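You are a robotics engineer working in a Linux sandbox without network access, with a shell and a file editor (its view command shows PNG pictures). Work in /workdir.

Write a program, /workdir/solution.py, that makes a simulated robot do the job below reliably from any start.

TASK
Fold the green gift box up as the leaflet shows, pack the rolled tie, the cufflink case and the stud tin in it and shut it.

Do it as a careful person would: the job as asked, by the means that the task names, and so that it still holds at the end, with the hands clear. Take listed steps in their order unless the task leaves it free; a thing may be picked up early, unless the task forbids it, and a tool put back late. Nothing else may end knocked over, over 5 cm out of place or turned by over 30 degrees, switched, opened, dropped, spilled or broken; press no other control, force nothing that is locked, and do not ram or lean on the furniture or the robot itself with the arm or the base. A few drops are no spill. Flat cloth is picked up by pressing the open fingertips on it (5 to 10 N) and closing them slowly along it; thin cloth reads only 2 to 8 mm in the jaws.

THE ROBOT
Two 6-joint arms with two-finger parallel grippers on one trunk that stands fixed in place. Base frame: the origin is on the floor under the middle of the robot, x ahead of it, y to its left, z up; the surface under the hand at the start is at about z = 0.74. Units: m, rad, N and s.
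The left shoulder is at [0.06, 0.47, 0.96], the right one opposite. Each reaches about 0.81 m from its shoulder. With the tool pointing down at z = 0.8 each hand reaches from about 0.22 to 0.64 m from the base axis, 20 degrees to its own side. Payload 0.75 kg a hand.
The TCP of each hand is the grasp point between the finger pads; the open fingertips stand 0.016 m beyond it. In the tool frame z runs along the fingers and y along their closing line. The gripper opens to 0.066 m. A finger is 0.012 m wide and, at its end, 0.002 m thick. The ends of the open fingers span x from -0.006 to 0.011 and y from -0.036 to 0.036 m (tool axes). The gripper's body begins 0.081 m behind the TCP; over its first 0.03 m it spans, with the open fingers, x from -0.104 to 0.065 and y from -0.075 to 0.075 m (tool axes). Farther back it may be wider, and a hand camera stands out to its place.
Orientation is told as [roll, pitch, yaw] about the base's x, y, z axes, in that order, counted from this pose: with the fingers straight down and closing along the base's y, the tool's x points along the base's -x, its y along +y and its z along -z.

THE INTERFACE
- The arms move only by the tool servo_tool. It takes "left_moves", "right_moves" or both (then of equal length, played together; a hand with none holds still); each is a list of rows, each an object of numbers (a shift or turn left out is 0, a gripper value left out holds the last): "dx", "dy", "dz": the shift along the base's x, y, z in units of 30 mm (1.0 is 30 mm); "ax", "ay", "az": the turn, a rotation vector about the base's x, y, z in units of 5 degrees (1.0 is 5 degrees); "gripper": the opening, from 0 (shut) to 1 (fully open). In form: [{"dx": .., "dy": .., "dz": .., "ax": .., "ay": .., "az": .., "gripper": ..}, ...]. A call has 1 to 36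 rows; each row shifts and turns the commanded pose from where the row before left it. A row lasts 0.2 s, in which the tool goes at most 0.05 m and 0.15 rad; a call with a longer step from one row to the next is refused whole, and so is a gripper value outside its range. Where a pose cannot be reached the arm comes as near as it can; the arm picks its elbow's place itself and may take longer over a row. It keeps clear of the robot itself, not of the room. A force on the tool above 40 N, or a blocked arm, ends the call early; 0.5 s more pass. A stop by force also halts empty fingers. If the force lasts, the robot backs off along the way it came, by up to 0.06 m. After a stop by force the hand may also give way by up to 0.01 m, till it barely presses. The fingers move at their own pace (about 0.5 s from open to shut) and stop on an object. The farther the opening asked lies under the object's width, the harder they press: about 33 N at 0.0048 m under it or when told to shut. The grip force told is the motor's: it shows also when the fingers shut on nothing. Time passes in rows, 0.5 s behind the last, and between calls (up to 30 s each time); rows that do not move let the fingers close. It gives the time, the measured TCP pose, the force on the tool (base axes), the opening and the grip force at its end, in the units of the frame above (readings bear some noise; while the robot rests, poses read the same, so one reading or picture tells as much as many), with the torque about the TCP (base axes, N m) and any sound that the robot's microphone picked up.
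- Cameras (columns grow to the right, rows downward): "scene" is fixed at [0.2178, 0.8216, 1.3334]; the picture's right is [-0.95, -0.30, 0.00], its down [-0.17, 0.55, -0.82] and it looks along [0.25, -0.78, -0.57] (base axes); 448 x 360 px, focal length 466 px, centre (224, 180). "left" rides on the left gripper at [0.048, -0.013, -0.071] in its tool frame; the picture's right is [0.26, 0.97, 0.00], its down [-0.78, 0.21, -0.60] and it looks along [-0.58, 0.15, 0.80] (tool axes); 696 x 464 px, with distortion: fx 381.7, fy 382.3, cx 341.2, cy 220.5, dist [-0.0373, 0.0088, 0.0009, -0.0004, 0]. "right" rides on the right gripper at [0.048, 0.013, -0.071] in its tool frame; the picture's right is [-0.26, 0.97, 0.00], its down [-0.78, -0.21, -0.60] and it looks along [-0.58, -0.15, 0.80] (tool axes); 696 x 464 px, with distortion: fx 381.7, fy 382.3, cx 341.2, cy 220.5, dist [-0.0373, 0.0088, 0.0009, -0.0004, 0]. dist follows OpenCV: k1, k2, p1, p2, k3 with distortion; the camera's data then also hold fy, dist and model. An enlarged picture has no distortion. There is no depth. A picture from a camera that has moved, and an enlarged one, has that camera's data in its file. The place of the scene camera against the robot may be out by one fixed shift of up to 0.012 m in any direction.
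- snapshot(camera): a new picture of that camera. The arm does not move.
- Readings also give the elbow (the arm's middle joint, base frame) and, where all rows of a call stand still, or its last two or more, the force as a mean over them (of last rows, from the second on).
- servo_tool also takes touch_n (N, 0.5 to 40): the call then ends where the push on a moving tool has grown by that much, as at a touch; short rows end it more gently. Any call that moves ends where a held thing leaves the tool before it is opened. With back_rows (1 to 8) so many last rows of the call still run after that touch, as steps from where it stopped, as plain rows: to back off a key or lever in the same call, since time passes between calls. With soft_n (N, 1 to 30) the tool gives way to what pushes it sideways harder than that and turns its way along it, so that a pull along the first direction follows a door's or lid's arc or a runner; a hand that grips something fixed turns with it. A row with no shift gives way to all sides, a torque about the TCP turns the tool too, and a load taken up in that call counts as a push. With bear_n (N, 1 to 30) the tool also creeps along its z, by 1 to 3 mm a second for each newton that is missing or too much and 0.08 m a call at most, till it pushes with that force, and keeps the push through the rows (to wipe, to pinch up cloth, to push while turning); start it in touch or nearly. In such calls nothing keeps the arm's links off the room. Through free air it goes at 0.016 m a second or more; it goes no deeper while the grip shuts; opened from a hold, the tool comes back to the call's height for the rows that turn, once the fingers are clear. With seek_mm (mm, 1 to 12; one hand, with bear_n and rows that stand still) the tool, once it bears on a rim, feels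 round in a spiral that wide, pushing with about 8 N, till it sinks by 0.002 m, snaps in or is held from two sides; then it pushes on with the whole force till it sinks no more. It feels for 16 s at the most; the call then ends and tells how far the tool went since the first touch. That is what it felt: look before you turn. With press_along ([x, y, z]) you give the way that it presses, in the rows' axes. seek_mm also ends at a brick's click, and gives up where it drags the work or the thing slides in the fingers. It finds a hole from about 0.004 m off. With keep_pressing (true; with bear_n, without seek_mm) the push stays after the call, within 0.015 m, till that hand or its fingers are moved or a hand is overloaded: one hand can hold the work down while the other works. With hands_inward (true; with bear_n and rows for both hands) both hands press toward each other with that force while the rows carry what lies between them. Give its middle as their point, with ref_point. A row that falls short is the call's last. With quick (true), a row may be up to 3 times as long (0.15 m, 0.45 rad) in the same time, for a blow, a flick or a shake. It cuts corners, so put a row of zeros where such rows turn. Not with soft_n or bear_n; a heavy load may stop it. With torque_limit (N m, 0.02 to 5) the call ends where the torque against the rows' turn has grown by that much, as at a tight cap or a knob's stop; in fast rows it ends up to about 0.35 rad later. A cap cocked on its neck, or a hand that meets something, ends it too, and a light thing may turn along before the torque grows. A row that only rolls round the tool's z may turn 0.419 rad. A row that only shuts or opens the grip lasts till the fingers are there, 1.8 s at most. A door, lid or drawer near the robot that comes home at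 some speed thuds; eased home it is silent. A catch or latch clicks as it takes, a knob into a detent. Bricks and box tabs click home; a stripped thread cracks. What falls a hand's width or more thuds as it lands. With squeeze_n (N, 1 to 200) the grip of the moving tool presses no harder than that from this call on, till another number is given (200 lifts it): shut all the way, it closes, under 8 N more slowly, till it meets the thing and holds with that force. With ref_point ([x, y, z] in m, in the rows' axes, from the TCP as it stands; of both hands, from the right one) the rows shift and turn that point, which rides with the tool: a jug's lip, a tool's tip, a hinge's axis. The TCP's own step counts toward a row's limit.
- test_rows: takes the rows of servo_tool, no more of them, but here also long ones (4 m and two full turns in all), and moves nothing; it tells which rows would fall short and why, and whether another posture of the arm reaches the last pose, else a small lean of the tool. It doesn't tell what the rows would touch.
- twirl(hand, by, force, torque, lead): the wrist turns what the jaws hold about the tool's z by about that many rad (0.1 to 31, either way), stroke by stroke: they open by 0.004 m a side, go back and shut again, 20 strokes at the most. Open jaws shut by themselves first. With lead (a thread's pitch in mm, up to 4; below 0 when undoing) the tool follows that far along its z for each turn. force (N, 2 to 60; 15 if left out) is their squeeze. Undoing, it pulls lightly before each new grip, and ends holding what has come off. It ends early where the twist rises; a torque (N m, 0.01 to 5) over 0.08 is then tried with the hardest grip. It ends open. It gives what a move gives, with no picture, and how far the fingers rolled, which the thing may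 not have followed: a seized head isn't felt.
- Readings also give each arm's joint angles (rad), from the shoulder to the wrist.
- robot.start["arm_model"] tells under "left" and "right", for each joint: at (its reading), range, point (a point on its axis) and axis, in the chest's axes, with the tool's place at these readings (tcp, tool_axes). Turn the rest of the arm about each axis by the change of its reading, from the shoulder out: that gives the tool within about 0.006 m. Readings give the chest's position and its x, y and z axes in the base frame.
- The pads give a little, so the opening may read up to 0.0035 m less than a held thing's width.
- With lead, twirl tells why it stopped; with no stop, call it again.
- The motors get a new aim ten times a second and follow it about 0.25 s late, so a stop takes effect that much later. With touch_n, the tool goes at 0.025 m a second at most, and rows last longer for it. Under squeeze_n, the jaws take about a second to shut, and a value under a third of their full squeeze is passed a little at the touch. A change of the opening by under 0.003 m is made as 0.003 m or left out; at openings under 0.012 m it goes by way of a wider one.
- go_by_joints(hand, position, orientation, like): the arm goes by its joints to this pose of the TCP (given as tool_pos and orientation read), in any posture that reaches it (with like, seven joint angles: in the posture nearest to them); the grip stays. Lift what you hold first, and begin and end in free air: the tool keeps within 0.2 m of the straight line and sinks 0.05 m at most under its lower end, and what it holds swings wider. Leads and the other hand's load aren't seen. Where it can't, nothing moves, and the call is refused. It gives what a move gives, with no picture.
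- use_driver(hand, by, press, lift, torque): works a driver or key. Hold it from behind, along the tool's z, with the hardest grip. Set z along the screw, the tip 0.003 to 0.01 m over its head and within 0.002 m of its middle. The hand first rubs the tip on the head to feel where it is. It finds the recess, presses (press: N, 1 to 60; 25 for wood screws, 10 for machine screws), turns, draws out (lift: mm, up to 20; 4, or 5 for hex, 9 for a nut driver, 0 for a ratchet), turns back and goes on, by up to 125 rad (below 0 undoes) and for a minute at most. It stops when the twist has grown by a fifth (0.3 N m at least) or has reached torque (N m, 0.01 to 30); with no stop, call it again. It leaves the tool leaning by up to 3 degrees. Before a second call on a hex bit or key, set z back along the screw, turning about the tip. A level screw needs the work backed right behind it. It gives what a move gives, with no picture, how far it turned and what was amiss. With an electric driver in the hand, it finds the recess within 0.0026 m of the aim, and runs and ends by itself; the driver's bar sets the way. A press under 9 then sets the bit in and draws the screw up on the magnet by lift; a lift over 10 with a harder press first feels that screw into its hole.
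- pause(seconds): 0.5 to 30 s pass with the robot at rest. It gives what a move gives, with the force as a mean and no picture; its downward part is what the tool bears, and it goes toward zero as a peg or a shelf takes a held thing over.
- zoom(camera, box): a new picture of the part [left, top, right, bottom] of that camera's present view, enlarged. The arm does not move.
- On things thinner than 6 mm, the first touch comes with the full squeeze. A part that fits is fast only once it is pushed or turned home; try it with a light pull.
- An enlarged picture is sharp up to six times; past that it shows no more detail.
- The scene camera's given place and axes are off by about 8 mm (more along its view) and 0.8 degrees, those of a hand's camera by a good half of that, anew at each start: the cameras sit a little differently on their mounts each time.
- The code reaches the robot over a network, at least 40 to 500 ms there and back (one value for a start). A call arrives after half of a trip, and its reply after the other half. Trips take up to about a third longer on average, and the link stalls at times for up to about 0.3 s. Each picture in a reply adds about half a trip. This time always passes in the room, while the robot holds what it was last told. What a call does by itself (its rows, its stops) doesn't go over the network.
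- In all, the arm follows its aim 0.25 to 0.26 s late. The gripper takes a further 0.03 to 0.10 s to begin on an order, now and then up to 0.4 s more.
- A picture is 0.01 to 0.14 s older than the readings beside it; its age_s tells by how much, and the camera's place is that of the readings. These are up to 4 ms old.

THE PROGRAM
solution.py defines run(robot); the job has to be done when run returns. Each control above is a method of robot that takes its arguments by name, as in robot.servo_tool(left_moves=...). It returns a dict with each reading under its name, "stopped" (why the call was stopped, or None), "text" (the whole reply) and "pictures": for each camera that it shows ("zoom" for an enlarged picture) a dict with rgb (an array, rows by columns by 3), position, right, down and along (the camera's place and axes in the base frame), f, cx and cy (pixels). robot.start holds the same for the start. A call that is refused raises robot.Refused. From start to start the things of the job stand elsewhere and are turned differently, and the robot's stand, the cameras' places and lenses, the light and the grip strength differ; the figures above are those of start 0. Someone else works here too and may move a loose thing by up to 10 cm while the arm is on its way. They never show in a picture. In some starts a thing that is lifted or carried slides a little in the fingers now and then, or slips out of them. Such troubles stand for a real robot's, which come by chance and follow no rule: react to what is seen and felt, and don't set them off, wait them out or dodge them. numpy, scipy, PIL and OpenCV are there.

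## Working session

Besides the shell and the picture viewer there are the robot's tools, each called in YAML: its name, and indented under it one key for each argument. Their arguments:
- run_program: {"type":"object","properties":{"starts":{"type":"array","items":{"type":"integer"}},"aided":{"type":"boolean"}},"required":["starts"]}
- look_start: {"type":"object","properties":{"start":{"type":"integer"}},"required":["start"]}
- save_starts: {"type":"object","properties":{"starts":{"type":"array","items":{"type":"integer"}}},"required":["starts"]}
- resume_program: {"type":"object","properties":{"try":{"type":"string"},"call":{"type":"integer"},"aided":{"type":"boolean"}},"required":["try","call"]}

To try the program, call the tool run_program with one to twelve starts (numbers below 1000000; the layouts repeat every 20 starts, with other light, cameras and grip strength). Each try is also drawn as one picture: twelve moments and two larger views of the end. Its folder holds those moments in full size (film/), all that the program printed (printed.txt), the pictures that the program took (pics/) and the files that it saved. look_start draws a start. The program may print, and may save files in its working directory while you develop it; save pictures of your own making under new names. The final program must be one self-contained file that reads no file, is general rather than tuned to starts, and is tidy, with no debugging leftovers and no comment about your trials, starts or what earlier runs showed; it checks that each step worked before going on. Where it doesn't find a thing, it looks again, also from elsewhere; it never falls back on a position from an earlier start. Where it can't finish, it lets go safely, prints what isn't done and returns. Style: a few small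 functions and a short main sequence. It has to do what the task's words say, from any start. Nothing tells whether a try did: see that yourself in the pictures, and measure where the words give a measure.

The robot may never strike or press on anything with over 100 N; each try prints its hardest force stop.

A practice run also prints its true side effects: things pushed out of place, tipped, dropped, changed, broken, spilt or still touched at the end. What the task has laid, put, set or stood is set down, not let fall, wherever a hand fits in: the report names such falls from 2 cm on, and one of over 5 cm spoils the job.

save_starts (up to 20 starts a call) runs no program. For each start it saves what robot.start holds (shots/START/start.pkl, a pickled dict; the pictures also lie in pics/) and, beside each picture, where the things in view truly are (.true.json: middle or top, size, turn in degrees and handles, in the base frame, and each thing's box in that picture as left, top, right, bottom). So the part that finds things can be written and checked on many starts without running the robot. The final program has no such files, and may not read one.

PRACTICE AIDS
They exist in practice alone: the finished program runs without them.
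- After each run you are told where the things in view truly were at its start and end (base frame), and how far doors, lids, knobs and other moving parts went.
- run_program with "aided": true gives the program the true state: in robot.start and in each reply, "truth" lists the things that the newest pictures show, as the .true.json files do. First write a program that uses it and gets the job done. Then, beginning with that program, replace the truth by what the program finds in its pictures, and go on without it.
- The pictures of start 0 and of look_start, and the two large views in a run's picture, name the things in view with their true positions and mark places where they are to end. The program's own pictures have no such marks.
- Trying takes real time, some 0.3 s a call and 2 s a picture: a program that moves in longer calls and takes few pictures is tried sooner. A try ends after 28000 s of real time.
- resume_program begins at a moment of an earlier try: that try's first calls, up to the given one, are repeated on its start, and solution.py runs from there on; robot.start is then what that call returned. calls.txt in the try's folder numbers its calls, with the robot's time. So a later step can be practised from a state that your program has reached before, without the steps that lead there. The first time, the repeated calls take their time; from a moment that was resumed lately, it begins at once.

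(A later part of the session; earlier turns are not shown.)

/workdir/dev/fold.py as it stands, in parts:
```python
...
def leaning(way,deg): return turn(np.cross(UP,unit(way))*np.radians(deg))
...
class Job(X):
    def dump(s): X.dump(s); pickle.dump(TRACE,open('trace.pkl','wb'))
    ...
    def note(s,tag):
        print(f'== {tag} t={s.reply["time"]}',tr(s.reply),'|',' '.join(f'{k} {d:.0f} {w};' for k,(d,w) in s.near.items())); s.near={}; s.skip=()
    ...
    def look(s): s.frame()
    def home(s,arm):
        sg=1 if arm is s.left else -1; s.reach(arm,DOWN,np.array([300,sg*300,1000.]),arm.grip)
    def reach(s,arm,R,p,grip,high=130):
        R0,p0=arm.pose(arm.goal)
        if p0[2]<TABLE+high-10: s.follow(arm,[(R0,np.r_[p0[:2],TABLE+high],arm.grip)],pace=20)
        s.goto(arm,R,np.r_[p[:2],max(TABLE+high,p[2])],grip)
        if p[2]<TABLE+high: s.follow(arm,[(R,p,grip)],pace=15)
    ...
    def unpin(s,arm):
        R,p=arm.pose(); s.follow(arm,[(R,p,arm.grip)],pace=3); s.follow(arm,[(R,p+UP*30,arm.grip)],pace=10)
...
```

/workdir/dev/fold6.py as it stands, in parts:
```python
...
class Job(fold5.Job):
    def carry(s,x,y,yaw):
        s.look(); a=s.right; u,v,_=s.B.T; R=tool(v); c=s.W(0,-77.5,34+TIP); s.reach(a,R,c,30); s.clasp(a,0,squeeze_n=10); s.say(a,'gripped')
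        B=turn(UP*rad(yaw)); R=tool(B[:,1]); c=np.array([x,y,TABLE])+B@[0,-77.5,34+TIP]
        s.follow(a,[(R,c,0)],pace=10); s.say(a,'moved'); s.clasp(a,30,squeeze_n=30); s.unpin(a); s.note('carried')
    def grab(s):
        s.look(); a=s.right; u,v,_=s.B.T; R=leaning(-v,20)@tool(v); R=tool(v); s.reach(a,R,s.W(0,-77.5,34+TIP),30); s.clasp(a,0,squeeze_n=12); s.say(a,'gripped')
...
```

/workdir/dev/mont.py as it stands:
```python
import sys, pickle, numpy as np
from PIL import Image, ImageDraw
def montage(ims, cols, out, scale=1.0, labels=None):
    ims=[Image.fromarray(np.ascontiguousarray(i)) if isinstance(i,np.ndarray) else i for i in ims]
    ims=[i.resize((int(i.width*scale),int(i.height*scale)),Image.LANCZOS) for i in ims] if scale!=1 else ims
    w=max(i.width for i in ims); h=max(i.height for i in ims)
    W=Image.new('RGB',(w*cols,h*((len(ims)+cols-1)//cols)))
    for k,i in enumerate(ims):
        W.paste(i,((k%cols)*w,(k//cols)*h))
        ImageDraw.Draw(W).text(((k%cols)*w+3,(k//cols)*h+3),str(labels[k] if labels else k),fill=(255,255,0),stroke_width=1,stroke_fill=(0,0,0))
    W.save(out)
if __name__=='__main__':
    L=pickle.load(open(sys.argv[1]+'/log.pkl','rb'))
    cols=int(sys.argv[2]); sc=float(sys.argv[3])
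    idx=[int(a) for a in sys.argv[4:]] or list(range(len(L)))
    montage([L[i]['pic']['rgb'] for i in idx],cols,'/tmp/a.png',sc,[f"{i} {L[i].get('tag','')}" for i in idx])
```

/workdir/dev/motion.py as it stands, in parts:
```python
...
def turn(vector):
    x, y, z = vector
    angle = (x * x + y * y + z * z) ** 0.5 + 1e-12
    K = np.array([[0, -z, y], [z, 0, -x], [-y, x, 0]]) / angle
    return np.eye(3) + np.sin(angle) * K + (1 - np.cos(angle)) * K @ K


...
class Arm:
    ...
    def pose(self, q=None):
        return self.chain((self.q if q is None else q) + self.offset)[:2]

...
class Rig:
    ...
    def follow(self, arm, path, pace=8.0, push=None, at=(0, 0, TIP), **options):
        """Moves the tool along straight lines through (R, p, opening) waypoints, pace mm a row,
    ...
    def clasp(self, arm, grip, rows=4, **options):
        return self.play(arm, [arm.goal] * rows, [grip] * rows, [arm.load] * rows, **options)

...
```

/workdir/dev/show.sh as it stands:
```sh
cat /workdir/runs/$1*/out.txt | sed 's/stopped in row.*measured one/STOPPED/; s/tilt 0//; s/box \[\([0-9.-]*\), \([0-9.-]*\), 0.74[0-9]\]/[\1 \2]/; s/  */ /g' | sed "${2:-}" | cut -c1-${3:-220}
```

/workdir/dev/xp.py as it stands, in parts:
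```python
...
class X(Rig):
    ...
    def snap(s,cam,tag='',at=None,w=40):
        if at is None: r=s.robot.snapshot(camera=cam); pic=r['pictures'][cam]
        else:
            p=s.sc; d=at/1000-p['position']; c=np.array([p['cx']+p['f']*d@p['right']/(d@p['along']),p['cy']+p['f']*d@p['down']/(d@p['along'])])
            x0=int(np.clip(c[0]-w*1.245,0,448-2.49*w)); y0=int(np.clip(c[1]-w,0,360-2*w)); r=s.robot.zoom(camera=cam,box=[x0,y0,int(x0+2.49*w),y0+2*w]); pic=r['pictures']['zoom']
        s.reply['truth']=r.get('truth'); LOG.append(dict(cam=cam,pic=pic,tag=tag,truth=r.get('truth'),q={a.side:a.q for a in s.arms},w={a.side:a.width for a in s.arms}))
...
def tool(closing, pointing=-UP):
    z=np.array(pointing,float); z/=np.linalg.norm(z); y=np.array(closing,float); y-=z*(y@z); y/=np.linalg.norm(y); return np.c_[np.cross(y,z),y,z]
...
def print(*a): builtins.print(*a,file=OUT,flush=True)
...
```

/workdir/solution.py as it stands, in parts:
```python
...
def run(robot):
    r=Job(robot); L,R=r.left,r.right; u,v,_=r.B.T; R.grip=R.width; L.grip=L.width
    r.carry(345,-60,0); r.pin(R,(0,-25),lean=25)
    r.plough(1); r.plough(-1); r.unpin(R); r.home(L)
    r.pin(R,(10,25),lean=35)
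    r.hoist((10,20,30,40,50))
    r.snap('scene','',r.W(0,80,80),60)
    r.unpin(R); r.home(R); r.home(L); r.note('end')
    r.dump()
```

resume_program:
  try: "054_start18"
  call: 559
  aided: true

```text
start 18: the program crashed; ended at 1303 s after 14 calls; force stops 1, the hardest at 41 N; side effects: gift box roll is still touched; picture: runs/056_start18/film.png
truly, at the start (base frame, m): green gift box middle [0.387, 0.006, 0.741], turned -13.0 degrees; rolled tie middle [0.572, -0.323, 0.757], turned 171.0 degrees; green gift box inside top [0.387, 0.007, 0.743], turned -13.0 degrees; cufflink case middle [0.317, -0.36, 0.753], turned 135.0 degrees; stud tin middle [0.565, -0.128, 0.751], turned -126.0 degrees; green gift box left side middle [0.274, 0.033, 0.741], turned to 0.0 degrees (shut 90.0, open 0.0); green gift box left front ear middle [0.25, -0.072, 0.741], turned to -0.0 degrees (shut 90.0, open 0.0); green gift box left back ear middle [0.299, 0.135, 0.741], turned to 0.0 degrees (shut 90.0, open 0.0); green gift box inner wall middle [0.35, -0.15, 0.741], turned to 0.0 degrees (shut 90.0, open 0.0); green gift box front wall middle [0.362, -0.097, 0.741], turned to -0.0 degrees (shut 90.0, open 0.0); green gift box back wall middle [0.411, 0.109, 0.741], turned to -0.0 degrees (shut 90.0, open 0.0); green gift box wall top middle [0.356, -0.124, 0.741], turned to -0.0 degrees (shut 90.0, open 0.0); green gift box right side middle [0.499, -0.021, 0.741], turned to 0.0 degrees (shut 90.0, open 0.0); green gift box left lid wing middle [0.333, 0.234, 0.741], turned to 0.0 degrees (shut 90.0, open 0.0); green gift box right front ear middle [0.474, -0.125, 0.741], turned to -0.0 degrees (shut 90.0, open 0.0); green gift box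 lid middle [0.434, 0.207, 0.741], turned to 0.0 degrees (shut 90.0, open 0.0)
truly, at the end (base frame, m): green gift box middle [0.35, -0.074, 0.742], turned -1.0 degrees; green gift box inside top [0.35, -0.072, 0.743], turned -1.0 degrees; cufflink case middle [0.317, -0.36, 0.753], turned 135.0 degrees; stud tin middle [0.565, -0.128, 0.751], turned -126.0 degrees; green gift box right back ear middle [0.418, 0.009, 0.766], turned to 75.9 degrees (shut 90.0, open 0.0); green gift box inner wall middle [0.349, -0.149, 0.767], turned to 95.8 degrees (shut 90.0, open 0.0); green gift box right side middle [0.442, -0.076, 0.766], turned to 88.9 degrees (shut 90.0, open 0.0); green gift box front wall middle [0.348, -0.156, 0.766], turned to 89.4 degrees (shut 90.0, open 0.0); green gift box wall top middle [0.348, -0.153, 0.79], turned to 83.3 degrees (shut 90.0, open 0.0); green gift box right lid wing middle [0.44, 0.133, 0.76], turned to 98.0 degrees (shut 90.0, open 0.0); green gift box back wall middle [0.353, 0.032, 0.742], turned to -0.1 degrees (shut 90.0, open 0.0); green gift box lid middle [0.356, 0.132, 0.741], turned to 0.1 degrees (shut 90.0, open 0.0); green gift box left side middle [0.258, -0.072, 0.766], turned to 88.9 degrees (shut 90.0, open 0.0); green gift box left back ear middle [0.286, 0.016, 0.766], turned to 67.7 degrees (shut 90.0, open 0.0); green gift box lid flap middle [0.357, 0.207, 0.761], turned to 94.5 degrees (shut 90.0, open 0.0); green gift box left lid wing middle [0.27, 0.137, 0.76], turned to 94.1 degrees (shut 90.0, open 0.0)
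truly, parts that move: green gift box left side turns from 90 (shut) to 0 (open) degrees: 0 at the start, 0 to 88.9 on the way, 88.9 at the end; green gift box left front ear turns from 90 (shut) to 0 (open) degrees: -0 at the start, -0 to 89.6 on the way, 89.6 at the end; green gift box left back ear turns from 90 (shut) to 0 (open) degrees: 0 at the start, 0 to 67.7 on the way, 67.7 at the end; green gift box inner wall turns from 90 (shut) to 0 (open) degrees: 0 at the start, 0 to 96.7 on the way, 95.8 at the end; green gift box front wall turns from 90 (shut) to 0 (open) degrees: -0 at the start, -0 to 89.5 on the way, 89.4 at the end; green gift box back wall turns from 90 (shut) to 0 (open) degrees: -0 at the start, -2.2 to 0.1 on the way, -0.1 at the end; green gift box wall top turns from 90 (shut) to 0 (open) degrees: -0 at the start, -0 to 83.7 on the way, 83.3 at the end; green gift box right side turns from 90 (shut) to 0 (open) degrees: 0 at the start, 0 to 88.9 on the way, 88.9 at the end
Traceback (most recent call last):
  File "solution.py", line 6, in run
    r.plough(1); r.plough(-1); r.unpin(R); r.home(L)
    ~~~~~~~~^^^
  File "/workdir/dev/fold6.py", line 28, in plough
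    s.reach(a,*P(30,116,50)); s.follow(a,[P(30,95,50),P(24,46,40)],pace=6); s.say(a,'ploughed')
                              ~~~~~~~~^^^^^^^^^^^^^^^^^^^^^^^^^^^^^^^^^^^^
  File "/workdir/dev/motion.py", line 120, in follow
    raise Trouble('a pose is out of reach')
motion.Trouble: a pose is out of reach
```

```bash
cd /workdir; sh dev/show.sh 056 's/[LR]Fe=[0-9.]* //g; s/[FI]W=[0-9.]* //g;s/WT=[0-9.]* //g'; python3 dev/mont.py runs/056_start18 2 1; tail -1 runs/056_start18/calls.txt
```

```text
gripped [ -3.3 -84.6 30.9] [ -3.4 -75.4 30.8] w 9.2 g 8 F [-4.8 -2.9 3.6] | [0.393 -0.089] 7.0 LS=88.9 RS=88.9 LBe=67.7 RBe=75.9 Fl=94.6 
moved [-54.1 -46.8 34.4] [-52.9 -37.7 34.4] w 9.2 g 9 F [ 9.8 8.3 -4.3] | [0.35 -0.057] -1.0 tilt 1 LS=88.9 RS=88.9 LBe=67.7 RBe=75.9 Fl=94.6 
== carried t=1281.3 [0.35 -0.057] -1.0 LS=88.9 RS=88.9 LBe=67.7 RBe=75.9 LW=94.1 Fl=94.6 | 
STOP [ 0.7 -22.2 14.7] [ 0.7 -22.2 14.7] w 0.0 g 0 F [2.7 1.8 0.5] STOPPED | [0.35 -0.074] -1.0 LS=88.9 RS=88.9 LBe=67.7 RBe=75.9 RW=98.0 
573 1302.5 s servo_toolTraceback (most recent call last):
  File "/workdir/dev/mont.py", line 13, in <module>
    L=pickle.load(open(sys.argv[1]+'/log.pkl','rb'))
                  ~~~~^^^^^^^^^^^^^^^^^^^^^^^^^^^^^
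FileNotFoundError: [Errno 2] No such file or directory: 'runs/056_start18/log.pkl'
```

```bash
cd /workdir; tail -16 runs/056_start18/calls.txt; cat runs/056_start18/out.txt | tail -1; ls runs/056_start18/film; python3 - <<'EOF'
from PIL import Image
im=Image.open('/workdir/runs/056_start18/film.png'); print(im.size); im.crop((0,600,1280,1000)).save('/tmp/a.png')
EOF
```

```text
558 1264.3 s servo_tool
559 1266.8 s servo_tool
560 1269.7 s servo_tool
561 1271.8 s servo_tool
562 1274.6 s servo_tool
563 1276.8 s servo_tool
564 1278.6 s servo_tool
565 1279.6 s servo_tool
566 1281.3 s servo_tool
567 1282.7 s servo_tool
568 1290.0 s servo_tool
569 1292.2 s servo_tool
570 1294.6 s servo_tool
571 1295.6 s servo_tool
572 1300.7 s servo_tool
573 1302.5 s servo_tool
STOP [  0.7 -22.2  14.7] [  0.7 -22.2  14.7] w 0.0 g 0 F [2.7 1.8 0.5] stopped in row 6 (right hand): the force on the tool passed its limit at 41 N (the readings are from after the stop); the commanded pose is now the measured one | box [0.35, -0.074, 0.741] -1.0 tilt 0 LS=88.9 RS=88.9 LFe=89.6 LBe=67.7 RBe=75.9 FW=89.4 WT=83.3 IW=95.8 RW=98.0 
00_1264s.png
01_1264s.png
02_1264s.png
03_1264s.png
04_1264s.png
05_1264s.png
06_1303s.png
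07_1303s.png
08_1303s.png
09_1303s.png
10_1303s.png
11_1303s.png
(1280, 1000)
```

View /tmp/a.png

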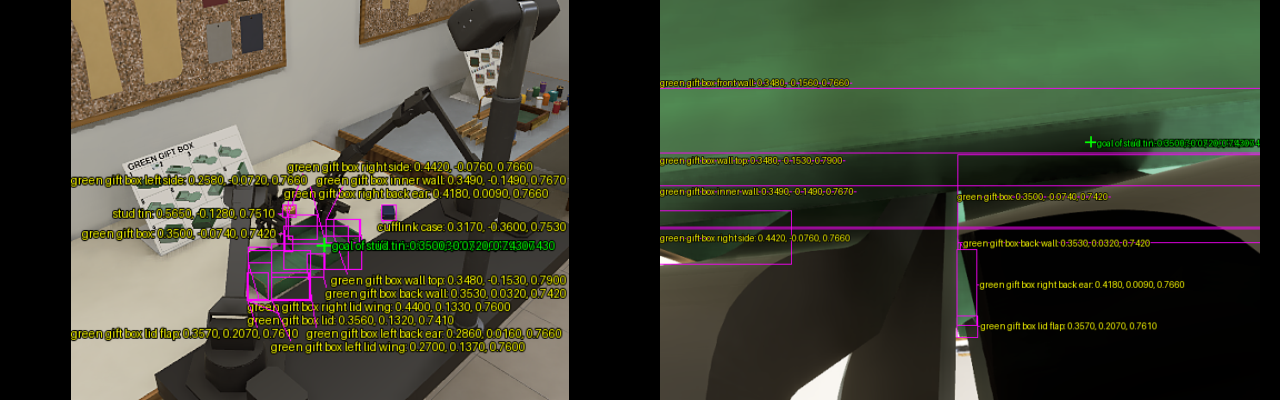

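```bash
cd /workdir; sed -i "s/s.unpin(a); s.note('carried')/s.unpin(a); s.look(); s.note('carried')/" dev/fold6.py; sed -i 's/r.carry(345,-60,0); r.pin(R,(0,-25),lean=25)/r.carry(335,-10,0); r.pin(R,(0,-15),lean=20)/; s/r.pin(R,(10,25),lean=35)/r.look(); r.pin(R,(10,25),lean=35)/' solution.py; cat solution.py
```

```text
import sys,os; sys.path.insert(0,'/workdir/dev')
from fold6 import *
def run(robot):
    r=Job(robot); L,R=r.left,r.right; u,v,_=r.B.T; R.grip=R.width; L.grip=L.width
    r.carry(335,-10,0); r.pin(R,(0,-15),lean=20)
    r.plough(1); r.plough(-1); r.unpin(R); r.home(L)
    r.look(); r.pin(R,(10,25),lean=35)
    r.hoist((10,20,30,40,50))
    r.snap('scene','',r.W(0,80,80),60)
    r.unpin(R); r.home(R); r.home(L); r.note('end')
    r.dump()
```

resume_program:
  try: "054_start18"
  call: 559
  aided: true

```text
start 18: the program ran to its end; ended at 1391 s after 53 calls; force stops 0; side effects: none; picture: runs/057_start18/film.png
truly, at the start (base frame, m): green gift box middle [0.387, 0.006, 0.741], turned -13.0 degrees; rolled tie middle [0.572, -0.323, 0.757], turned 171.0 degrees; green gift box inside top [0.387, 0.007, 0.743], turned -13.0 degrees; cufflink case middle [0.317, -0.36, 0.753], turned 135.0 degrees; stud tin middle [0.565, -0.128, 0.751], turned -126.0 degrees; green gift box left side middle [0.274, 0.033, 0.741], turned to 0.0 degrees (shut 90.0, open 0.0); green gift box left front ear middle [0.25, -0.072, 0.741], turned to -0.0 degrees (shut 90.0, open 0.0); green gift box left back ear middle [0.299, 0.135, 0.741], turned to 0.0 degrees (shut 90.0, open 0.0); green gift box inner wall middle [0.35, -0.15, 0.741], turned to 0.0 degrees (shut 90.0, open 0.0); green gift box front wall middle [0.362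, -0.097, 0.741], turned to -0.0 degrees (shut 90.0, open 0.0); green gift box back wall middle [0.411, 0.109, 0.741], turned to -0.0 degrees (shut 90.0, open 0.0); green gift box wall top middle [0.356, -0.124, 0.741], turned to -0.0 degrees (shut 90.0, open 0.0); green gift box right side middle [0.499, -0.021, 0.741], turned to 0.0 degrees (shut 90.0, open 0.0); green gift box left lid wing middle [0.333, 0.234, 0.741], turned to 0.0 degrees (shut 90.0, open 0.0); green gift box right front ear middle [0.474, -0.125, 0.741], turned to -0.0 degrees (shut 90.0, open 0.0); green gift box lid middle [0.434, 0.207, 0.741], turned to 0.0 degrees (shut 90.0, open 0.0)
truly, at the end (base frame, m): green gift box middle [0.333, -0.011, 0.741], turned 2.0 degrees; rolled tie middle [0.572, -0.323, 0.757], turned 171.0 degrees; green gift box inside top [0.332, -0.009, 0.743], turned 2.0 degrees; cufflink case middle [0.317, -0.36, 0.753], turned 135.0 degrees; stud tin middle [0.565, -0.128, 0.751], turned -126.0 degrees; green gift box lid flap middle [0.324, 0.261, 0.805], turned to 94.6 degrees (shut 90.0, open 0.0); green gift box left lid wing middle [0.241, 0.189, 0.788], turned to 94.0 degrees (shut 90.0, open 0.0); green gift box lid middle [0.326, 0.192, 0.769], turned to -1.0 degrees (shut 90.0, open 0.0); green gift box right lid wing middle [0.413, 0.194, 0.788], turned to 90.7 degrees (shut 90.0, open 0.0); green gift box wall top middle [0.335, -0.089, 0.789], turned to 94.3 degrees (shut 90.0, open 0.0); green gift box front wall middle [0.335, -0.093, 0.766], turned to 89.4 degrees (shut 90.0, open 0.0); green gift box inner wall middle [0.335, -0.086, 0.765], turned to 84.8 degrees (shut 90.0, open 0.0); green gift box back wall middle [0.329, 0.094, 0.747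], turned to 13.5 degrees (shut 90.0, open 0.0); green gift box left back ear middle [0.266, 0.063, 0.765], turned to 95.5 degrees (shut 90.0, open 0.0); green gift box right back ear middle [0.394, 0.067, 0.765], turned to 95.2 degrees (shut 90.0, open 0.0); green gift box left side middle [0.241, -0.014, 0.766], turned to 90.1 degrees (shut 90.0, open 0.0)
truly, parts that move: green gift box left side turns from 90 (shut) to 0 (open) degrees: 0 at the start, 0 to 90.1 on the way, 90.1 at the end; green gift box left front ear turns from 90 (shut) to 0 (open) degrees: -0 at the start, -0 to 89.8 on the way, 89.6 at the end; green gift box left back ear turns from 90 (shut) to 0 (open) degrees: 0 at the start, 0 to 172 on the way, 95.5 at the end; green gift box inner wall turns from 90 (shut) to 0 (open) degrees: 0 at the start, 0 to 96.7 on the way, 84.8 at the end; green gift box front wall turns from 90 (shut) to 0 (open) degrees: -0 at the start, -0 to 90.3 on the way, 89.4 at the end; green gift box back wall turns from 90 (shut) to 0 (open) degrees: -0 at the start, -0 to 47.8 on the way, 13.5 at the end; green gift box wall top turns from 90 (shut) to 0 (open) degrees: -0 at the start, -0 to 94.3 on the way, 94.3 at the end; green gift box right side turns from 90 (shut) to 0 (open) degrees: 0 at the start, 0 to 91.3 on the way, 91.2 at the end
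```

```bash
cd /workdir; sh dev/show.sh 057 's/[LR]Fe=[0-9.]* //g; s/[FI]W=[0-9.]* //g;s/WT=[0-9.]* //g'; python3 dev/mont.py runs/057_start18 2 1; tail -1 runs/057_start18/calls.txt
```

```text
gripped [ -2.9 -84.4 30.9] [ -3. -75.2 30.8] w 9.2 g 8 F [-5.2 -3.3 5.4] | [0.393 -0.089] 7.0 LS=88.9 RS=88.9 LBe=67.7 RBe=75.9 Fl=94.6 
moved [-57.5 4.2 36.1] [-56.3 13.4 36. ] w 9.2 g 9 F [-8. -8.4 2.4] | [0.34 -0.007] -1.0 tilt 1 LS=88.9 RS=88.9 LBe=67.7 RBe=75.9 LW=94.1 Fl=94.6 
== carried t=1282.1 [0.34 -0.006] -1.0 LS=88.9 RS=88.9 LBe=67.7 RBe=75.9 LW=94.1 Fl=94.6 | r-card 20 finger/top;
ploughed [69.1 46.8 26.4] [108.1 47.2 26.5] w 39.0 g 1 F [-1.4 3.4 3.1] | [0.34 -0.006] -1.0 LS=88.9 RS=88.9 LBe=67.7 RBe=148.4 RW=98.0 
pinched [83.7 44.2 28.2] [91. 44.2 28.2] w 7.3 g 14 F [-2.3 4.1 -5.4] | [0.339 -0.005] -1.0 LS=88.9 RS=91.3 LBe=67.7 RBe=172.0 RW=98.0 
== ear t=1311.6 [0.339 -0.005] -1.0 LS=88.9 RS=91.2 LBe=67.7 RBe=95.7 RW=98.0 | r-card 7 finger/inner; l-card 19 finger/side+; hands 3 rail/d405;
ploughed [-107.2 46.8 26.9] [-66.3 46.9 27.3] w 40.9 g 0 F [-4.7 10.3 1.7] | [0.34 -0.005] -1.0 LS=88.9 RS=91.2 LBe=147.0 RBe=95.3 LW=94.0 
pinched [-91.6 45.2 28.4] [-84.6 45.2 28.4] w 7.0 g 17 F [-6.7 11.4 1. ] | [0.34 -0.005] -1.0 LS=90.1 RS=91.2 LBe=172.0 RBe=95.3 LW=94.0 
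== ear t=1328.2 [0.337 -0.003] 0.0 LS=90.1 RS=91.2 LBe=136.6 RBe=95.2 LW=94.0 | r-card 7 finger/inner; hands 2 rail/d405; l-card 18 finger/side-;
STOP [-111. 62.1 83.9] [-71.5 62.9 81.3] w 39.6 g 0 F [ 0.6 -2.3 1. ] STOPPED | [0.334 -0.01] 2.0 LS=90.1 RS=91.2 LBe=95.7 RBe=95.2 LW=94.0 
pinched [ 85.7 187.6 23.7] [ 87.6 187.6 23.7] w 1.9 g 20 F [-3.4 3.4 3.3] | [0.334 -0.01] 2.0 LS=90.1 RS=91.2 LBe=95.5 RBe=95.2 RW=91.1 
hoist 10 [ 85.2 182.4 42.2] [ 87.3 182.4 42.2] w 2.1 g 20 F [ 1.4 2. -10.3] | [0.334 -0.01] 2.0 LS=90.1 RS=91.2 LBe=95.5 RBe=95.2 BW=10.9 Lid=-1.0 RW=91.1 
hoist 20 [ 85.2 172.8 60. ] [ 87.3 172.8 60. ] w 2.1 g 20 F [-8.2 8.9 -2.8] | [0.334 -0.009] 2.0 LS=90.1 RS=91.2 LBe=95.5 RBe=95.2 BW=21.0 RW=91.0 
hoist 30 [ 85.1 161.7 74.5] [ 87.2 161.7 74.5] w 2.1 g 20 F [-6.5 10.1 -4.1] | [0.334 -0.009] 2.0 LS=90.1 RS=91.2 LBe=95.5 RBe=95.2 BW=30.1 Lid=1.4 RW=91.2 
hoist 40 [ 84.9 148.1 86.2] [ 87. 148. 86.2] w 2.1 g 20 F [-8. 12.1 -3.2] | [0.334 -0.009] 2.0 LS=90.1 RS=91.2 LBe=95.5 RBe=95.2 BW=38.7 Lid=3.0 RW=91.4 
hoist 50 [ 85.2 132.7 95.7] [ 87.3 132.7 95.7] w 2.1 g 20 F [-11.4 18.5 -1.7] | [0.334 -0.009] 2.0 LS=90.1 RS=91.2 LBe=95.5 RBe=95.2 BW=47.7 Lid=4.1 RW=91.1 
== hoisted t=1374.5 [0.333 -0.009] 2.0 LS=90.1 RS=91.2 LBe=95.5 RBe=95.2 BW=13.5 Lid=-1.0 RW=90.7 | r-card -1 cam/top; hands 6 rail/d405; l-card -1 finger/lid;
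== end t=1391.2 [0.333 -0.011] 2.0 LBe=95.5 RBe=95.2 BW=13.5 Lid=-1.0 LW=94.0 RW=90.7 Fl=94.6 | r-card -1 cam/front;
612 1391.2 s servo_tool
```

```bash
cd /workdir; grep STOP runs/057_start18/out.txt | cut -c1-330
cat >> dev/fold6.py <<'EOF'
    def shut(s,bws,lids,S=4,bw=90):
        a=s.left; s.look(); u,v,_=s.B.T; axis=np.cross(v,UP); R0=tool(v); R0=R0 if R0[:,0]@U<0 else tool(-v); g=np.sign(R0[:,1]@v); at=(0,33*g,TIP)
        def T(vv,z,phi=-3):
            R=turn(axis*rad(phi))@R0; return R,s.W(0,vv,z)-R@at,66
        e=lambda t:np.array([np.cos(rad(t)),np.sin(rad(t))])
        def E(bw,lid=0,below=4,back=0,out=0,phi=-3):
            P=np.array([81.5,1.5])+48*e(bw)+(154.8-back)*e(bw+lid)+1.5*e(bw+lid-90); return T(P[0]+out,max(1,P[1]-below),phi)
        b0=s.ang('back wall'); s.reach(a,*E(b0,0,8,out=14)); s.follow(a,[E(b0,0,8)],pace=2,push=-v*S,at=at); s.say(a,'pushed')
        for b in bws:
            s.follow(a,[E(b,0,below=np.interp(b,[0,45,90],[8,8,14]))],pace=6,push=-v*S*np.cos(rad(b))**2+2*(UP*np.cos(rad(b))-v*np.sin(rad(b))),at=at); s.say(a,f'bw {b}')
        for l in lids:
            if l==50: s.clasp(s.right,30); s.unpin(s.right); s.home(s.right)
            s.follow(a,[E(bw,l,0,np.interp(l,[0,45],[15,45]),phi=np.interp(l,[0,45],[-3,-15]))],pace=6,push=2.5*(-UP*np.sin(rad(l))-v*np.cos(rad(l))),at=at); s.say(a,f'lid {l}')
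            if l in (30,60,80,90): s.snap('scene','',s.W(0,0,60),50)
EOF
cat > solution.py <<'EOF'
import sys,os; sys.path.insert(0,'/workdir/dev')
from fold6 import *
def run(robot):
    r=Job(robot); L,R=r.left,r.right; u,v,_=r.B.T; R.grip=R.width; L.grip=L.width
    r.carry(335,30,0); r.grab()
    r.shut((25,40,60,75,90),(10,20,30,40,50,60,70,75,80,85,90))
    Q,p=L.pose(); r.follow(L,[(Q,p,66)],pace=3,push=-UP*15); r.say(L,'pressed'); r.snap('scene','',r.W(0,0,60),50)
    r.unpin(L); r.say(L,'up'); r.home(L); r.note('end'); r.snap('scene','',r.W(0,0,60),50)
    r.dump()
EOF
```

```text
STOP [-111.    62.1   83.9] [-71.5  62.9  81.3] w 39.6 g 0 F [ 0.6 -2.3  1. ] stopped in row 5 (left hand): the arm was blocked (hand on the other arm); the commanded pose is now the measured one | box [0.334, -0.01, 0.742] 2.0 tilt 0 LS=90.1 RS=91.2 LFe=89.6 LBe=95.7 RBe=95.2 FW=89.4 WT=83.1 IW=96.0 LW=94.0 
```

resume_program:
  try: "057_start18"
  call: 612
  aided: true

```text
start 18: the program ran to its end; ended at 1469 s after 45 calls; force stops 0; side effects: none; picture: runs/058_start18/film.png
truly, at the start (base frame, m): green gift box middle [0.387, 0.006, 0.741], turned -13.0 degrees; rolled tie middle [0.572, -0.323, 0.757], turned 171.0 degrees; green gift box inside top [0.387, 0.007, 0.743], turned -13.0 degrees; cufflink case middle [0.317, -0.36, 0.753], turned 135.0 degrees; stud tin middle [0.565, -0.128, 0.751], turned -126.0 degrees; green gift box left side middle [0.274, 0.033, 0.741], turned to 0.0 degrees (shut 90.0, open 0.0); green gift box left front ear middle [0.25, -0.072, 0.741], turned to -0.0 degrees (shut 90.0, open 0.0); green gift box left back ear middle [0.299, 0.135, 0.741], turned to 0.0 degrees (shut 90.0, open 0.0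); green gift box inner wall middle [0.35, -0.15, 0.741], turned to 0.0 degrees (shut 90.0, open 0.0); green gift box front wall middle [0.362, -0.097, 0.741], turned to -0.0 degrees (shut 90.0, open 0.0); green gift box back wall middle [0.411, 0.109, 0.741], turned to -0.0 degrees (shut 90.0, open 0.0); green gift box wall top middle [0.356, -0.124, 0.741], turned to -0.0 degrees (shut 90.0, open 0.0); green gift box right side middle [0.499, -0.021, 0.741], turned to 0.0 degrees (shut 90.0, open 0.0); green gift box left lid wing middle [0.333, 0.234, 0.741], turned to 0.0 degrees (shut 90.0, open 0.0); green gift box right front ear middle [0.474, -0.125, 0.741], turned to -0.0 degrees (shut 90.0, open 0.0); green gift box lid middle [0.434, 0.207, 0.741], turned to 0.0 degrees (shut 90.0, open 0.0)
truly, at the end (base frame, m): green gift box middle [0.341, -0.115, 0.741], turned 0.0 degrees; rolled tie middle [0.572, -0.323, 0.757], turned 171.0 degrees; green gift box inside top [0.341, -0.113, 0.743], turned 0.0 degrees; cufflink case middle [0.317, -0.36, 0.753], turned 135.0 degrees; stud tin middle [0.565, -0.128, 0.751], turned -126.0 degrees; green gift box wall top middle [0.34, -0.193, 0.789], turned to 91.7 degrees (shut 90.0, open 0.0); green gift box front wall middle [0.34, -0.197, 0.766], turned to 89.4 degrees (shut 90.0, open 0.0); green gift box inner wall middle [0.34, -0.19, 0.766], turned to 87.4 degrees (shut 90.0, open 0.0); green gift box lid flap middle [0.342, 0.096, 0.899], turned to 82.2 degrees (shut 90.0, open 0.0); green gift box left side middle [0.249, -0.114, 0.766], turned to 90.1 degrees (shut 90.0, open 0.0); green gift box right side middle [0.432, -0.116, 0.766], turned to 91.2 degrees (shut 90.0, open 0.0); green gift box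 left back ear middle [0.277, -0.039, 0.765], turned to 94.9 degrees (shut 90.0, open 0.0); green gift box lid middle [0.342, 0.056, 0.829], turned to 5.0 degrees (shut 90.0, open 0.0); green gift box left lid wing middle [0.256, 0.045, 0.844], turned to 94.0 degrees (shut 90.0, open 0.0); green gift box right back ear middle [0.405, -0.039, 0.765], turned to 94.7 degrees (shut 90.0, open 0.0); green gift box right lid wing middle [0.429, 0.044, 0.844], turned to 90.7 degrees (shut 90.0, open 0.0)
truly, parts that move: green gift box left side turns from 90 (shut) to 0 (open) degrees: 0 at the start, 0 to 90.1 on the way, 90.1 at the end; green gift box left front ear turns from 90 (shut) to 0 (open) degrees: -0 at the start, -0 to 90 on the way, 89.6 at the end; green gift box left back ear turns from 90 (shut) to 0 (open) degrees: 0 at the start, 0 to 172 on the way, 94.9 at the end; green gift box inner wall turns from 90 (shut) to 0 (open) degrees: 0 at the start, 0 to 96.7 on the way, 87.4 at the end; green gift box front wall turns from 90 (shut) to 0 (open) degrees: -0 at the start, -0 to 90.5 on the way, 89.4 at the end; green gift box back wall turns from 90 (shut) to 0 (open) degrees: -0 at the start, -0 to 90.7 on the way, 41.8 at the end; green gift box wall top turns from 90 (shut) to 0 (open) degrees: -0 at the start, -0 to 94.3 on the way, 91.7 at the end; green gift box right side turns from 90 (shut) to 0 (open) degrees: 0 at the start, 0 to 91.3 on the way, 91.2 at the end
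```

```bash
cd /workdir; sh dev/show.sh 058 's/[LR]Fe=[0-9.]* //g; s/[FI]W=[0-9.]* //g;s/WT=[0-9.]* //g'; python3 dev/mont.py runs/058_start18 3 0.9; tail -1 runs/058_start18/calls.txt
```

```text
gripped [ -1.7 -85.2 31. ] [ -1.7 -76. 31. ] w 9.2 g 9 F [-0.7 1.1 6.5] | [0.333 -0.012] 2.0 LS=90.1 RS=91.2 LBe=95.5 RBe=95.2 BW=13.5 LW=94.0 Fl=94.6 
moved [ 2.7 -41.9 34.3] [ 3. -32.7 34.2] w 9.2 g 9 F [ -7.1 -11.5 2.3] | [0.339 0.031] 0.0 tilt 1 LS=90.1 RS=91.2 LBe=95.5 RBe=95.2 BW=13.5 LW=94.0 Fl=94.6 
== carried t=1404.6 [0.339 0.032] 0.0 LS=90.1 RS=91.2 LBe=95.4 RBe=95.2 BW=13.4 LW=94.0 Fl=94.6 | 
gripped [ 0.1 -85.6 36.2] [ 0.1 -76.6 36.2] w 9.0 g 13 F [-0.9 0.1 6. ] | [0.339 0.031] 0.0 LS=90.1 RS=91.2 LBe=95.4 RBe=95.1 BW=13.4 LW=94.0 Fl=94.5 
pushed [ -0.7 212.7 42.4] [ -0.8 278.6 39.1] w 66.0 g 0 F [-8.4 8.9 3.8] | [0.339 0.031] 0.0 LS=90.1 RS=91.2 BW=13.4 Lid=-1.2 LW=94.0 RW=90.7 Fl=94.5 
bw 25 [ 1.7 197.9 83.3] [ 2. 263.8 79.8] w 66.0 g 0 F [-2. 2.4 -6.6] | [0.34 0.03] -1.0 LS=90.1 RS=91.2 BW=23.5 Lid=1.7 LW=94.0 RW=90.7 Fl=94.5 
bw 40 [ 2.1 168.8 127. ] [ 2.6 234.7 123.6] w 66.0 g 0 F [-0.8 1.6 -7.1] | [0.34 0.03] -1.0 LS=90.1 RS=91.2 BW=35.7 Lid=6.0 LW=94.0 RW=90.7 Fl=94.5 
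bw 60 [ 2.5 116.9 167. ] [ 2.9 182.8 163.9] w 66.0 g 0 F [-7. 8.8 -2.3] | [0.34 0.03] -1.0 tilt 1 LS=90.1 RS=91.2 BW=50.6 Lid=10.2 LW=94.0 RW=90.7 Fl=94.5 
bw 75 [ 2.2 68.1 183.7] [ 2.8 134. 180.6] w 66.0 g 0 F [-7.8 11.1 -2.8] | [0.34 0.03] -1.0 LS=90.1 RS=91.2 LBe=95.4 Lid=10.3 LW=94.0 RW=90.7 Fl=94.5 
bw 90 [ 2. 15.6 187.1] [ 2.6 81.6 184.2] w 66.0 g 0 F [-7.7 12.3 -2.8] | [0.34 0.03] -1.0 LS=90.1 RS=91.2 BW=82.6 Lid=10.3 LW=94.0 RW=90.7 Fl=94.5 
lid 10 [ 0.7 -8.5 179.9] [ 1. 57.3 174.1] w 66.0 g 0 F [-7.1 11.7 -0.2] | [0.34 0.03] -1.0 LS=90.1 RS=91.2 BW=90.7 Lid=10.4 LW=94.0 RW=90.7 Fl=94.5 
lid 20 [ 1.3 -24.7 171.9] [ 1.5 40.8 163.6] w 66.0 g 0 F [-6.7 12.6 0.4] | [0.34 0.03] -1.0 LS=90.1 RS=91.2 BW=90.7 Lid=19.0 LW=94.0 RW=90.7 Fl=94.5 
lid 30 [ 1.3 -25.4 171.9] [ 1.5 40. 163.5] w 66.0 g 0 F [-6.8 12. -1.4] | [0.34 0.03] -1.0 LS=90.1 RS=91.2 BW=90.7 Lid=19.4 LW=94.0 RW=90.7 Fl=94.5 
lid 40 [ 1.3 -25.9 171.8] [ 1.5 39.5 163.4] w 66.0 g 0 F [-4.9 8.3 -0.1] | [0.34 0.03] -1.0 LS=90.1 RS=91.2 BW=90.7 Lid=19.6 LW=94.0 RW=90.7 Fl=94.5 
lid 50 [ 4.8 -42.3 164.6] [ 4.8 22.7 153.3] w 66.0 g 0 F [-2.9 4.2 1.9] | [0.34 -0.134] -1.0 LBe=95.0 RBe=94.8 BW=51.9 Lid=7.2 LW=94.0 RW=90.7 Fl=94.5 
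lid 60 [ 5.4 -52.3 145.4] [ 5. 12.8 134.6] w 66.0 g 0 F [-3. 6.8 0.3] | [0.34 -0.137] -1.0 LBe=95.0 RBe=94.8 BW=52.2 Lid=7.3 LW=94.0 RW=90.7 Fl=94.5 
lid 70 [ 4.7 -58.1 125.8] [ 4.6 7.1 115.4] w 66.0 g 0 F [-7.3 12.3 0. ] | [0.34 -0.138] -1.0 LBe=95.0 RBe=94.8 BW=52.3 Lid=7.4 LW=94.0 RW=90.7 Fl=94.5 
lid 75 [ 4.8 -60.5 118.6] [ 4.6 4.7 108.2] w 66.0 g 0 F [-5.3 9.5 1.4] | [0.34 -0.138] -1.0 LBe=95.0 RBe=94.8 BW=52.4 Lid=7.4 LW=94.0 RW=90.7 Fl=94.5 
lid 80 [ 5.4 -63. 110. ] [ 5.2 2.2 99.5] w 66.0 g 0 F [-4.3 6.4 1.5] | [0.34 -0.138] -1.0 LBe=95.0 RBe=94.8 BW=52.5 Lid=7.4 LW=94.0 RW=90.7 Fl=94.5 
lid 85 [ 6. -64.9 102. ] [ 6. 0.2 91.3] w 66.0 g 0 F [-1.9 2.9 4. ] | [0.34 -0.138] -1.0 LBe=95.0 RBe=94.8 BW=52.4 Lid=7.4 LW=94.0 RW=90.7 Fl=102.1 
lid 90 [ 3. -62.5 89.5] [ 2.6 2.7 79.2] w 66.0 g 0 F [ 3.3 -3.7 4.9] | [0.34 -0.144] 0.0 LBe=95.0 RBe=94.8 BW=49.0 Lid=7.4 LW=94.0 RW=90.7 Fl=113.7 
pressed [ 3. -23.3 83.9] [ 2.4 42.7 84. ] w 66.0 g 0 F [ 3.4 -5.2 -4.2] | [0.34 -0.145] 0.0 LBe=95.0 RBe=94.8 BW=42.9 Lid=6.2 LW=94.0 RW=90.7 Fl=95.4 
up [ 2.9 -25.6 115.1] [ 2.6 40.4 114.6] w 66.0 g 0 F [-2.5 4.8 1. ] | [0.34 -0.147] 0.0 LBe=95.0 RBe=94.8 BW=41.8 Lid=6.0 LW=94.0 RW=90.7 Fl=95.1 
== end t=1468.7 [0.341 -0.115] 0.0 LS=90.1 RS=91.2 LBe=94.9 RBe=94.7 Lid=5.0 LW=94.0 Fl=82.2 | l-card -1 finger/lid; hands 1 finger/rail; r-card 12 rail/flap;
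657 1469.0 s zoom
```

View /tmp/a.png

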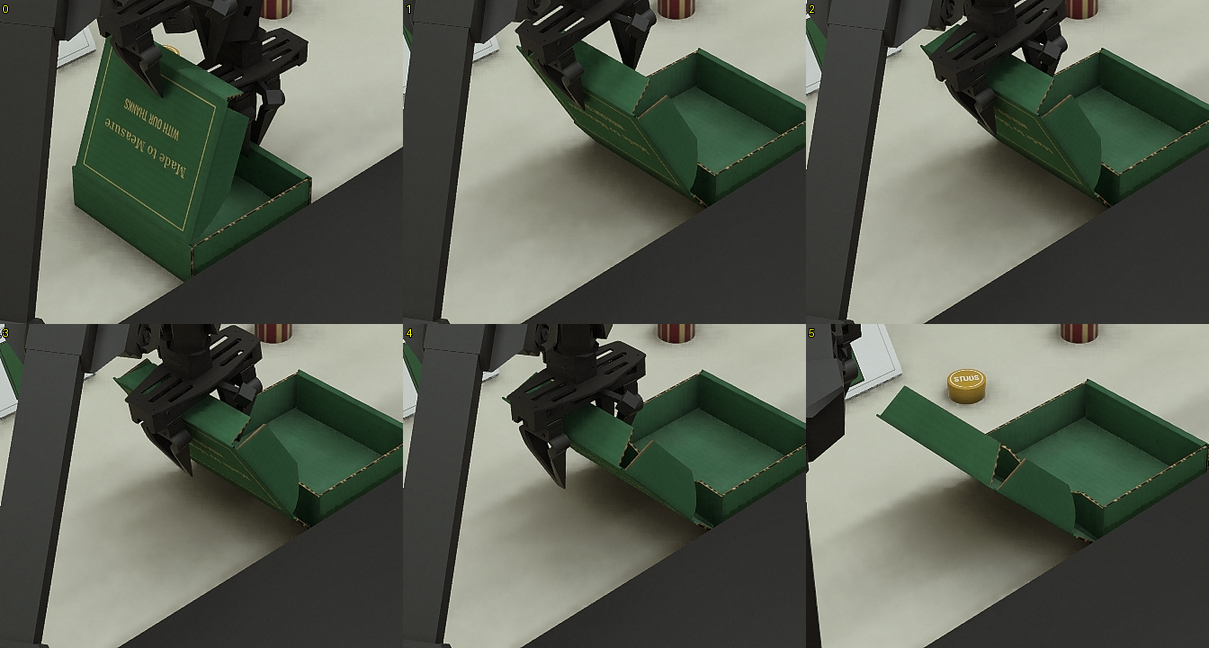

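```bash
cd /workdir
cat >> dev/fold6.py <<'EOF'
    def backstop(s):
        a=s.right; s.look(); u,v,_=s.B.T; R=leaning(-v,35)@tool(-u); P=lambda vv:(R,s.W(0,vv,36)-R@[0,0,TIP],0)
        s.reach(a,*P(-96)); s.follow(a,[P(-87)],pace=3,squeeze_n=10); s.say(a,'backstop')
    def over(s,stations,lean=35,snaps=()):
        a=s.left; u,v,_=s.B.T; R=leaning(v,lean)@tool(u); e=lambda t:np.array([np.cos(rad(t)),np.sin(rad(t))])
        def E(bw,lid,r=130,off=0):
            t=bw+lid; H=np.array([81.5,1.5])+48*e(bw); corner=H+154.8*e(t)+1.5*e(t-90)
            if t<75: P=corner-25*e(90-lean)+13*e(-lean)
            else: P=H+r*e(t)+(1.5+5.5*abs(np.sin(rad(t-90+lean-90))))*e(t-90)
            return R,s.W(0,P[0]+off,P[1])-R@[0,0,TIP],0
        s.reach(a,*E(s.ang('back wall'),s.ang('lid'),off=14))
        for i,st in enumerate(stations):
            t=st[0]+st[1]; F=2.5*e(t+90); s.follow(a,[E(*st)],pace=6,push=v*F[0]+UP*F[1],squeeze_n=10); s.say(a,f'{st}')
            if i in snaps: s.snap('scene','',s.W(0,-10,60),50)
EOF
cat > solution.py <<'EOF'
import sys,os; sys.path.insert(0,'/workdir/dev')
from fold6 import *
def run(robot):
    r=Job(robot); L,R=r.left,r.right; u,v,_=r.B.T; R.grip=R.width; L.grip=L.width
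    r.carry(335,10,0); r.backstop()
    r.over([(25,0),(45,0),(70,0),(90,0,135),(90,15,130),(90,30,125),(90,45,120),(90,60,120),(90,70,120),(90,76,120),(90,82,120),(90,90,120)],snaps=(5,8,10,11))
    Q,p=L.pose(); r.follow(L,[(Q,p,0)],pace=3,push=-UP*12); r.say(L,'pressed'); r.snap('scene','',r.W(0,-10,60),50)
    r.follow(L,[(Q,p+UP*20,0)],pace=3); r.say(L,'up 20'); r.unpin(L); r.say(L,'up'); r.note('shut'); r.snap('scene','',r.W(0,-10,60),50)
    r.dump()
EOF
```

```text
(no output)
```

resume_program:
  try: "057_start18"
  call: 612
  aided: true

```text
start 18: the program ran to its end; ended at 1466 s after 36 calls; force stops 0; side effects: gift box is still touched; picture: runs/059_start18/film.png
truly, at the start (base frame, m): green gift box middle [0.387, 0.006, 0.741], turned -13.0 degrees; rolled tie middle [0.572, -0.323, 0.757], turned 171.0 degrees; green gift box inside top [0.387, 0.007, 0.743], turned -13.0 degrees; cufflink case middle [0.317, -0.36, 0.753], turned 135.0 degrees; stud tin middle [0.565, -0.128, 0.751], turned -126.0 degrees; green gift box left side middle [0.274, 0.033, 0.741], turned to 0.0 degrees (shut 90.0, open 0.0); green gift box left front ear middle [0.25, -0.072, 0.741], turned to -0.0 degrees (shut 90.0, open 0.0); green gift box left back ear middle [0.299, 0.135, 0.741], turned to 0.0 degrees (shut 90.0, open 0.0); green gift box inner wall middle [0.35, -0.15, 0.741], turned to 0.0 degrees (shut 90.0, open 0.0); green gift box front wall middle [0.362, -0.097, 0.741], turned to -0.0 degrees (shut 90.0, open 0.0); green gift box back wall middle [0.411, 0.109, 0.741], turned to -0.0 degrees (shut 90.0, open 0.0); green gift box wall top middle [0.356, -0.124, 0.741], turned to -0.0 degrees (shut 90.0,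 open 0.0); green gift box right side middle [0.499, -0.021, 0.741], turned to 0.0 degrees (shut 90.0, open 0.0); green gift box left lid wing middle [0.333, 0.234, 0.741], turned to 0.0 degrees (shut 90.0, open 0.0); green gift box right front ear middle [0.474, -0.125, 0.741], turned to -0.0 degrees (shut 90.0, open 0.0); green gift box lid middle [0.434, 0.207, 0.741], turned to 0.0 degrees (shut 90.0, open 0.0)
truly, at the end (base frame, m): green gift box middle [0.329, -0.059, 0.821], turned 4.0 degrees; rolled tie middle [0.572, -0.323, 0.757], turned 171.0 degrees; green gift box inside top [0.329, -0.06, 0.823], turned 4.0 degrees; cufflink case middle [0.317, -0.36, 0.753], turned 135.0 degrees; stud tin middle [0.565, -0.128, 0.751], turned -126.0 degrees; green gift box inner wall middle [0.332, -0.097, 0.753], turned to 86.3 degrees (shut 90.0, open 0.0); green gift box front wall middle [0.332, -0.099, 0.746], turned to 89.4 degrees (shut 90.0, open 0.0); green gift box wall top middle [0.334, -0.121, 0.754], turned to 92.8 degrees (shut 90.0, open 0.0); green gift box right front ear middle [0.394, -0.093, 0.749], turned to 89.6 degrees (shut 90.0, open 0.0); green gift box right side middle [0.422, -0.076, 0.826], turned to 91.2 degrees (shut 90.0, open 0.0); green gift box back wall middle [0.328, -0.047, 0.925], turned to 22.7 degrees (shut 90.0, open 0.0); green gift box left side middle [0.24, -0.089, 0.826], turned to 90.1 degrees (shut 90.0, open 0.0); green gift box right back ear middle [0.394, -0.062, 0.9], turned to 94.7 degrees (shut 90.0, open 0.0); green gift box left back ear middle [0.265, -0.072, 0.9], turned to 95.0 degrees (shut 90.0, open 0.0); green gift box lid middle [0.332, -0.096, 1.011], turned to 23.9 degrees (shut 90.0, open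 0.0); green gift box right lid wing middle [0.42, -0.106, 1.003], turned to 90.7 degrees (shut 90.0, open 0.0)
truly, parts that move: green gift box left side turns from 90 (shut) to 0 (open) degrees: 0 at the start, 0 to 90.1 on the way, 90.1 at the end; green gift box left front ear turns from 90 (shut) to 0 (open) degrees: -0 at the start, -0 to -0 on the way, -0 at the end; green gift box left back ear turns from 90 (shut) to 0 (open) degrees: 0 at the start, 0 to 95.5 on the way, 95 at the end; green gift box inner wall turns from 90 (shut) to 0 (open) degrees: 0 at the start, 0 to 86.3 on the way, 86.3 at the end; green gift box front wall turns from 90 (shut) to 0 (open) degrees: -0 at the start, -0 to 89.5 on the way, 89.4 at the end; green gift box back wall turns from 90 (shut) to 0 (open) degrees: -0 at the start, -0 to 31.2 on the way, 22.7 at the end; green gift box wall top turns from 90 (shut) to 0 (open) degrees: -0 at the start, -0 to 94.3 on the way, 92.8 at the end; green gift box right side turns from 90 (shut) to 0 (open) degrees: 0 at the start, 0 to 91.2 on the way, 91.2 at the end
```

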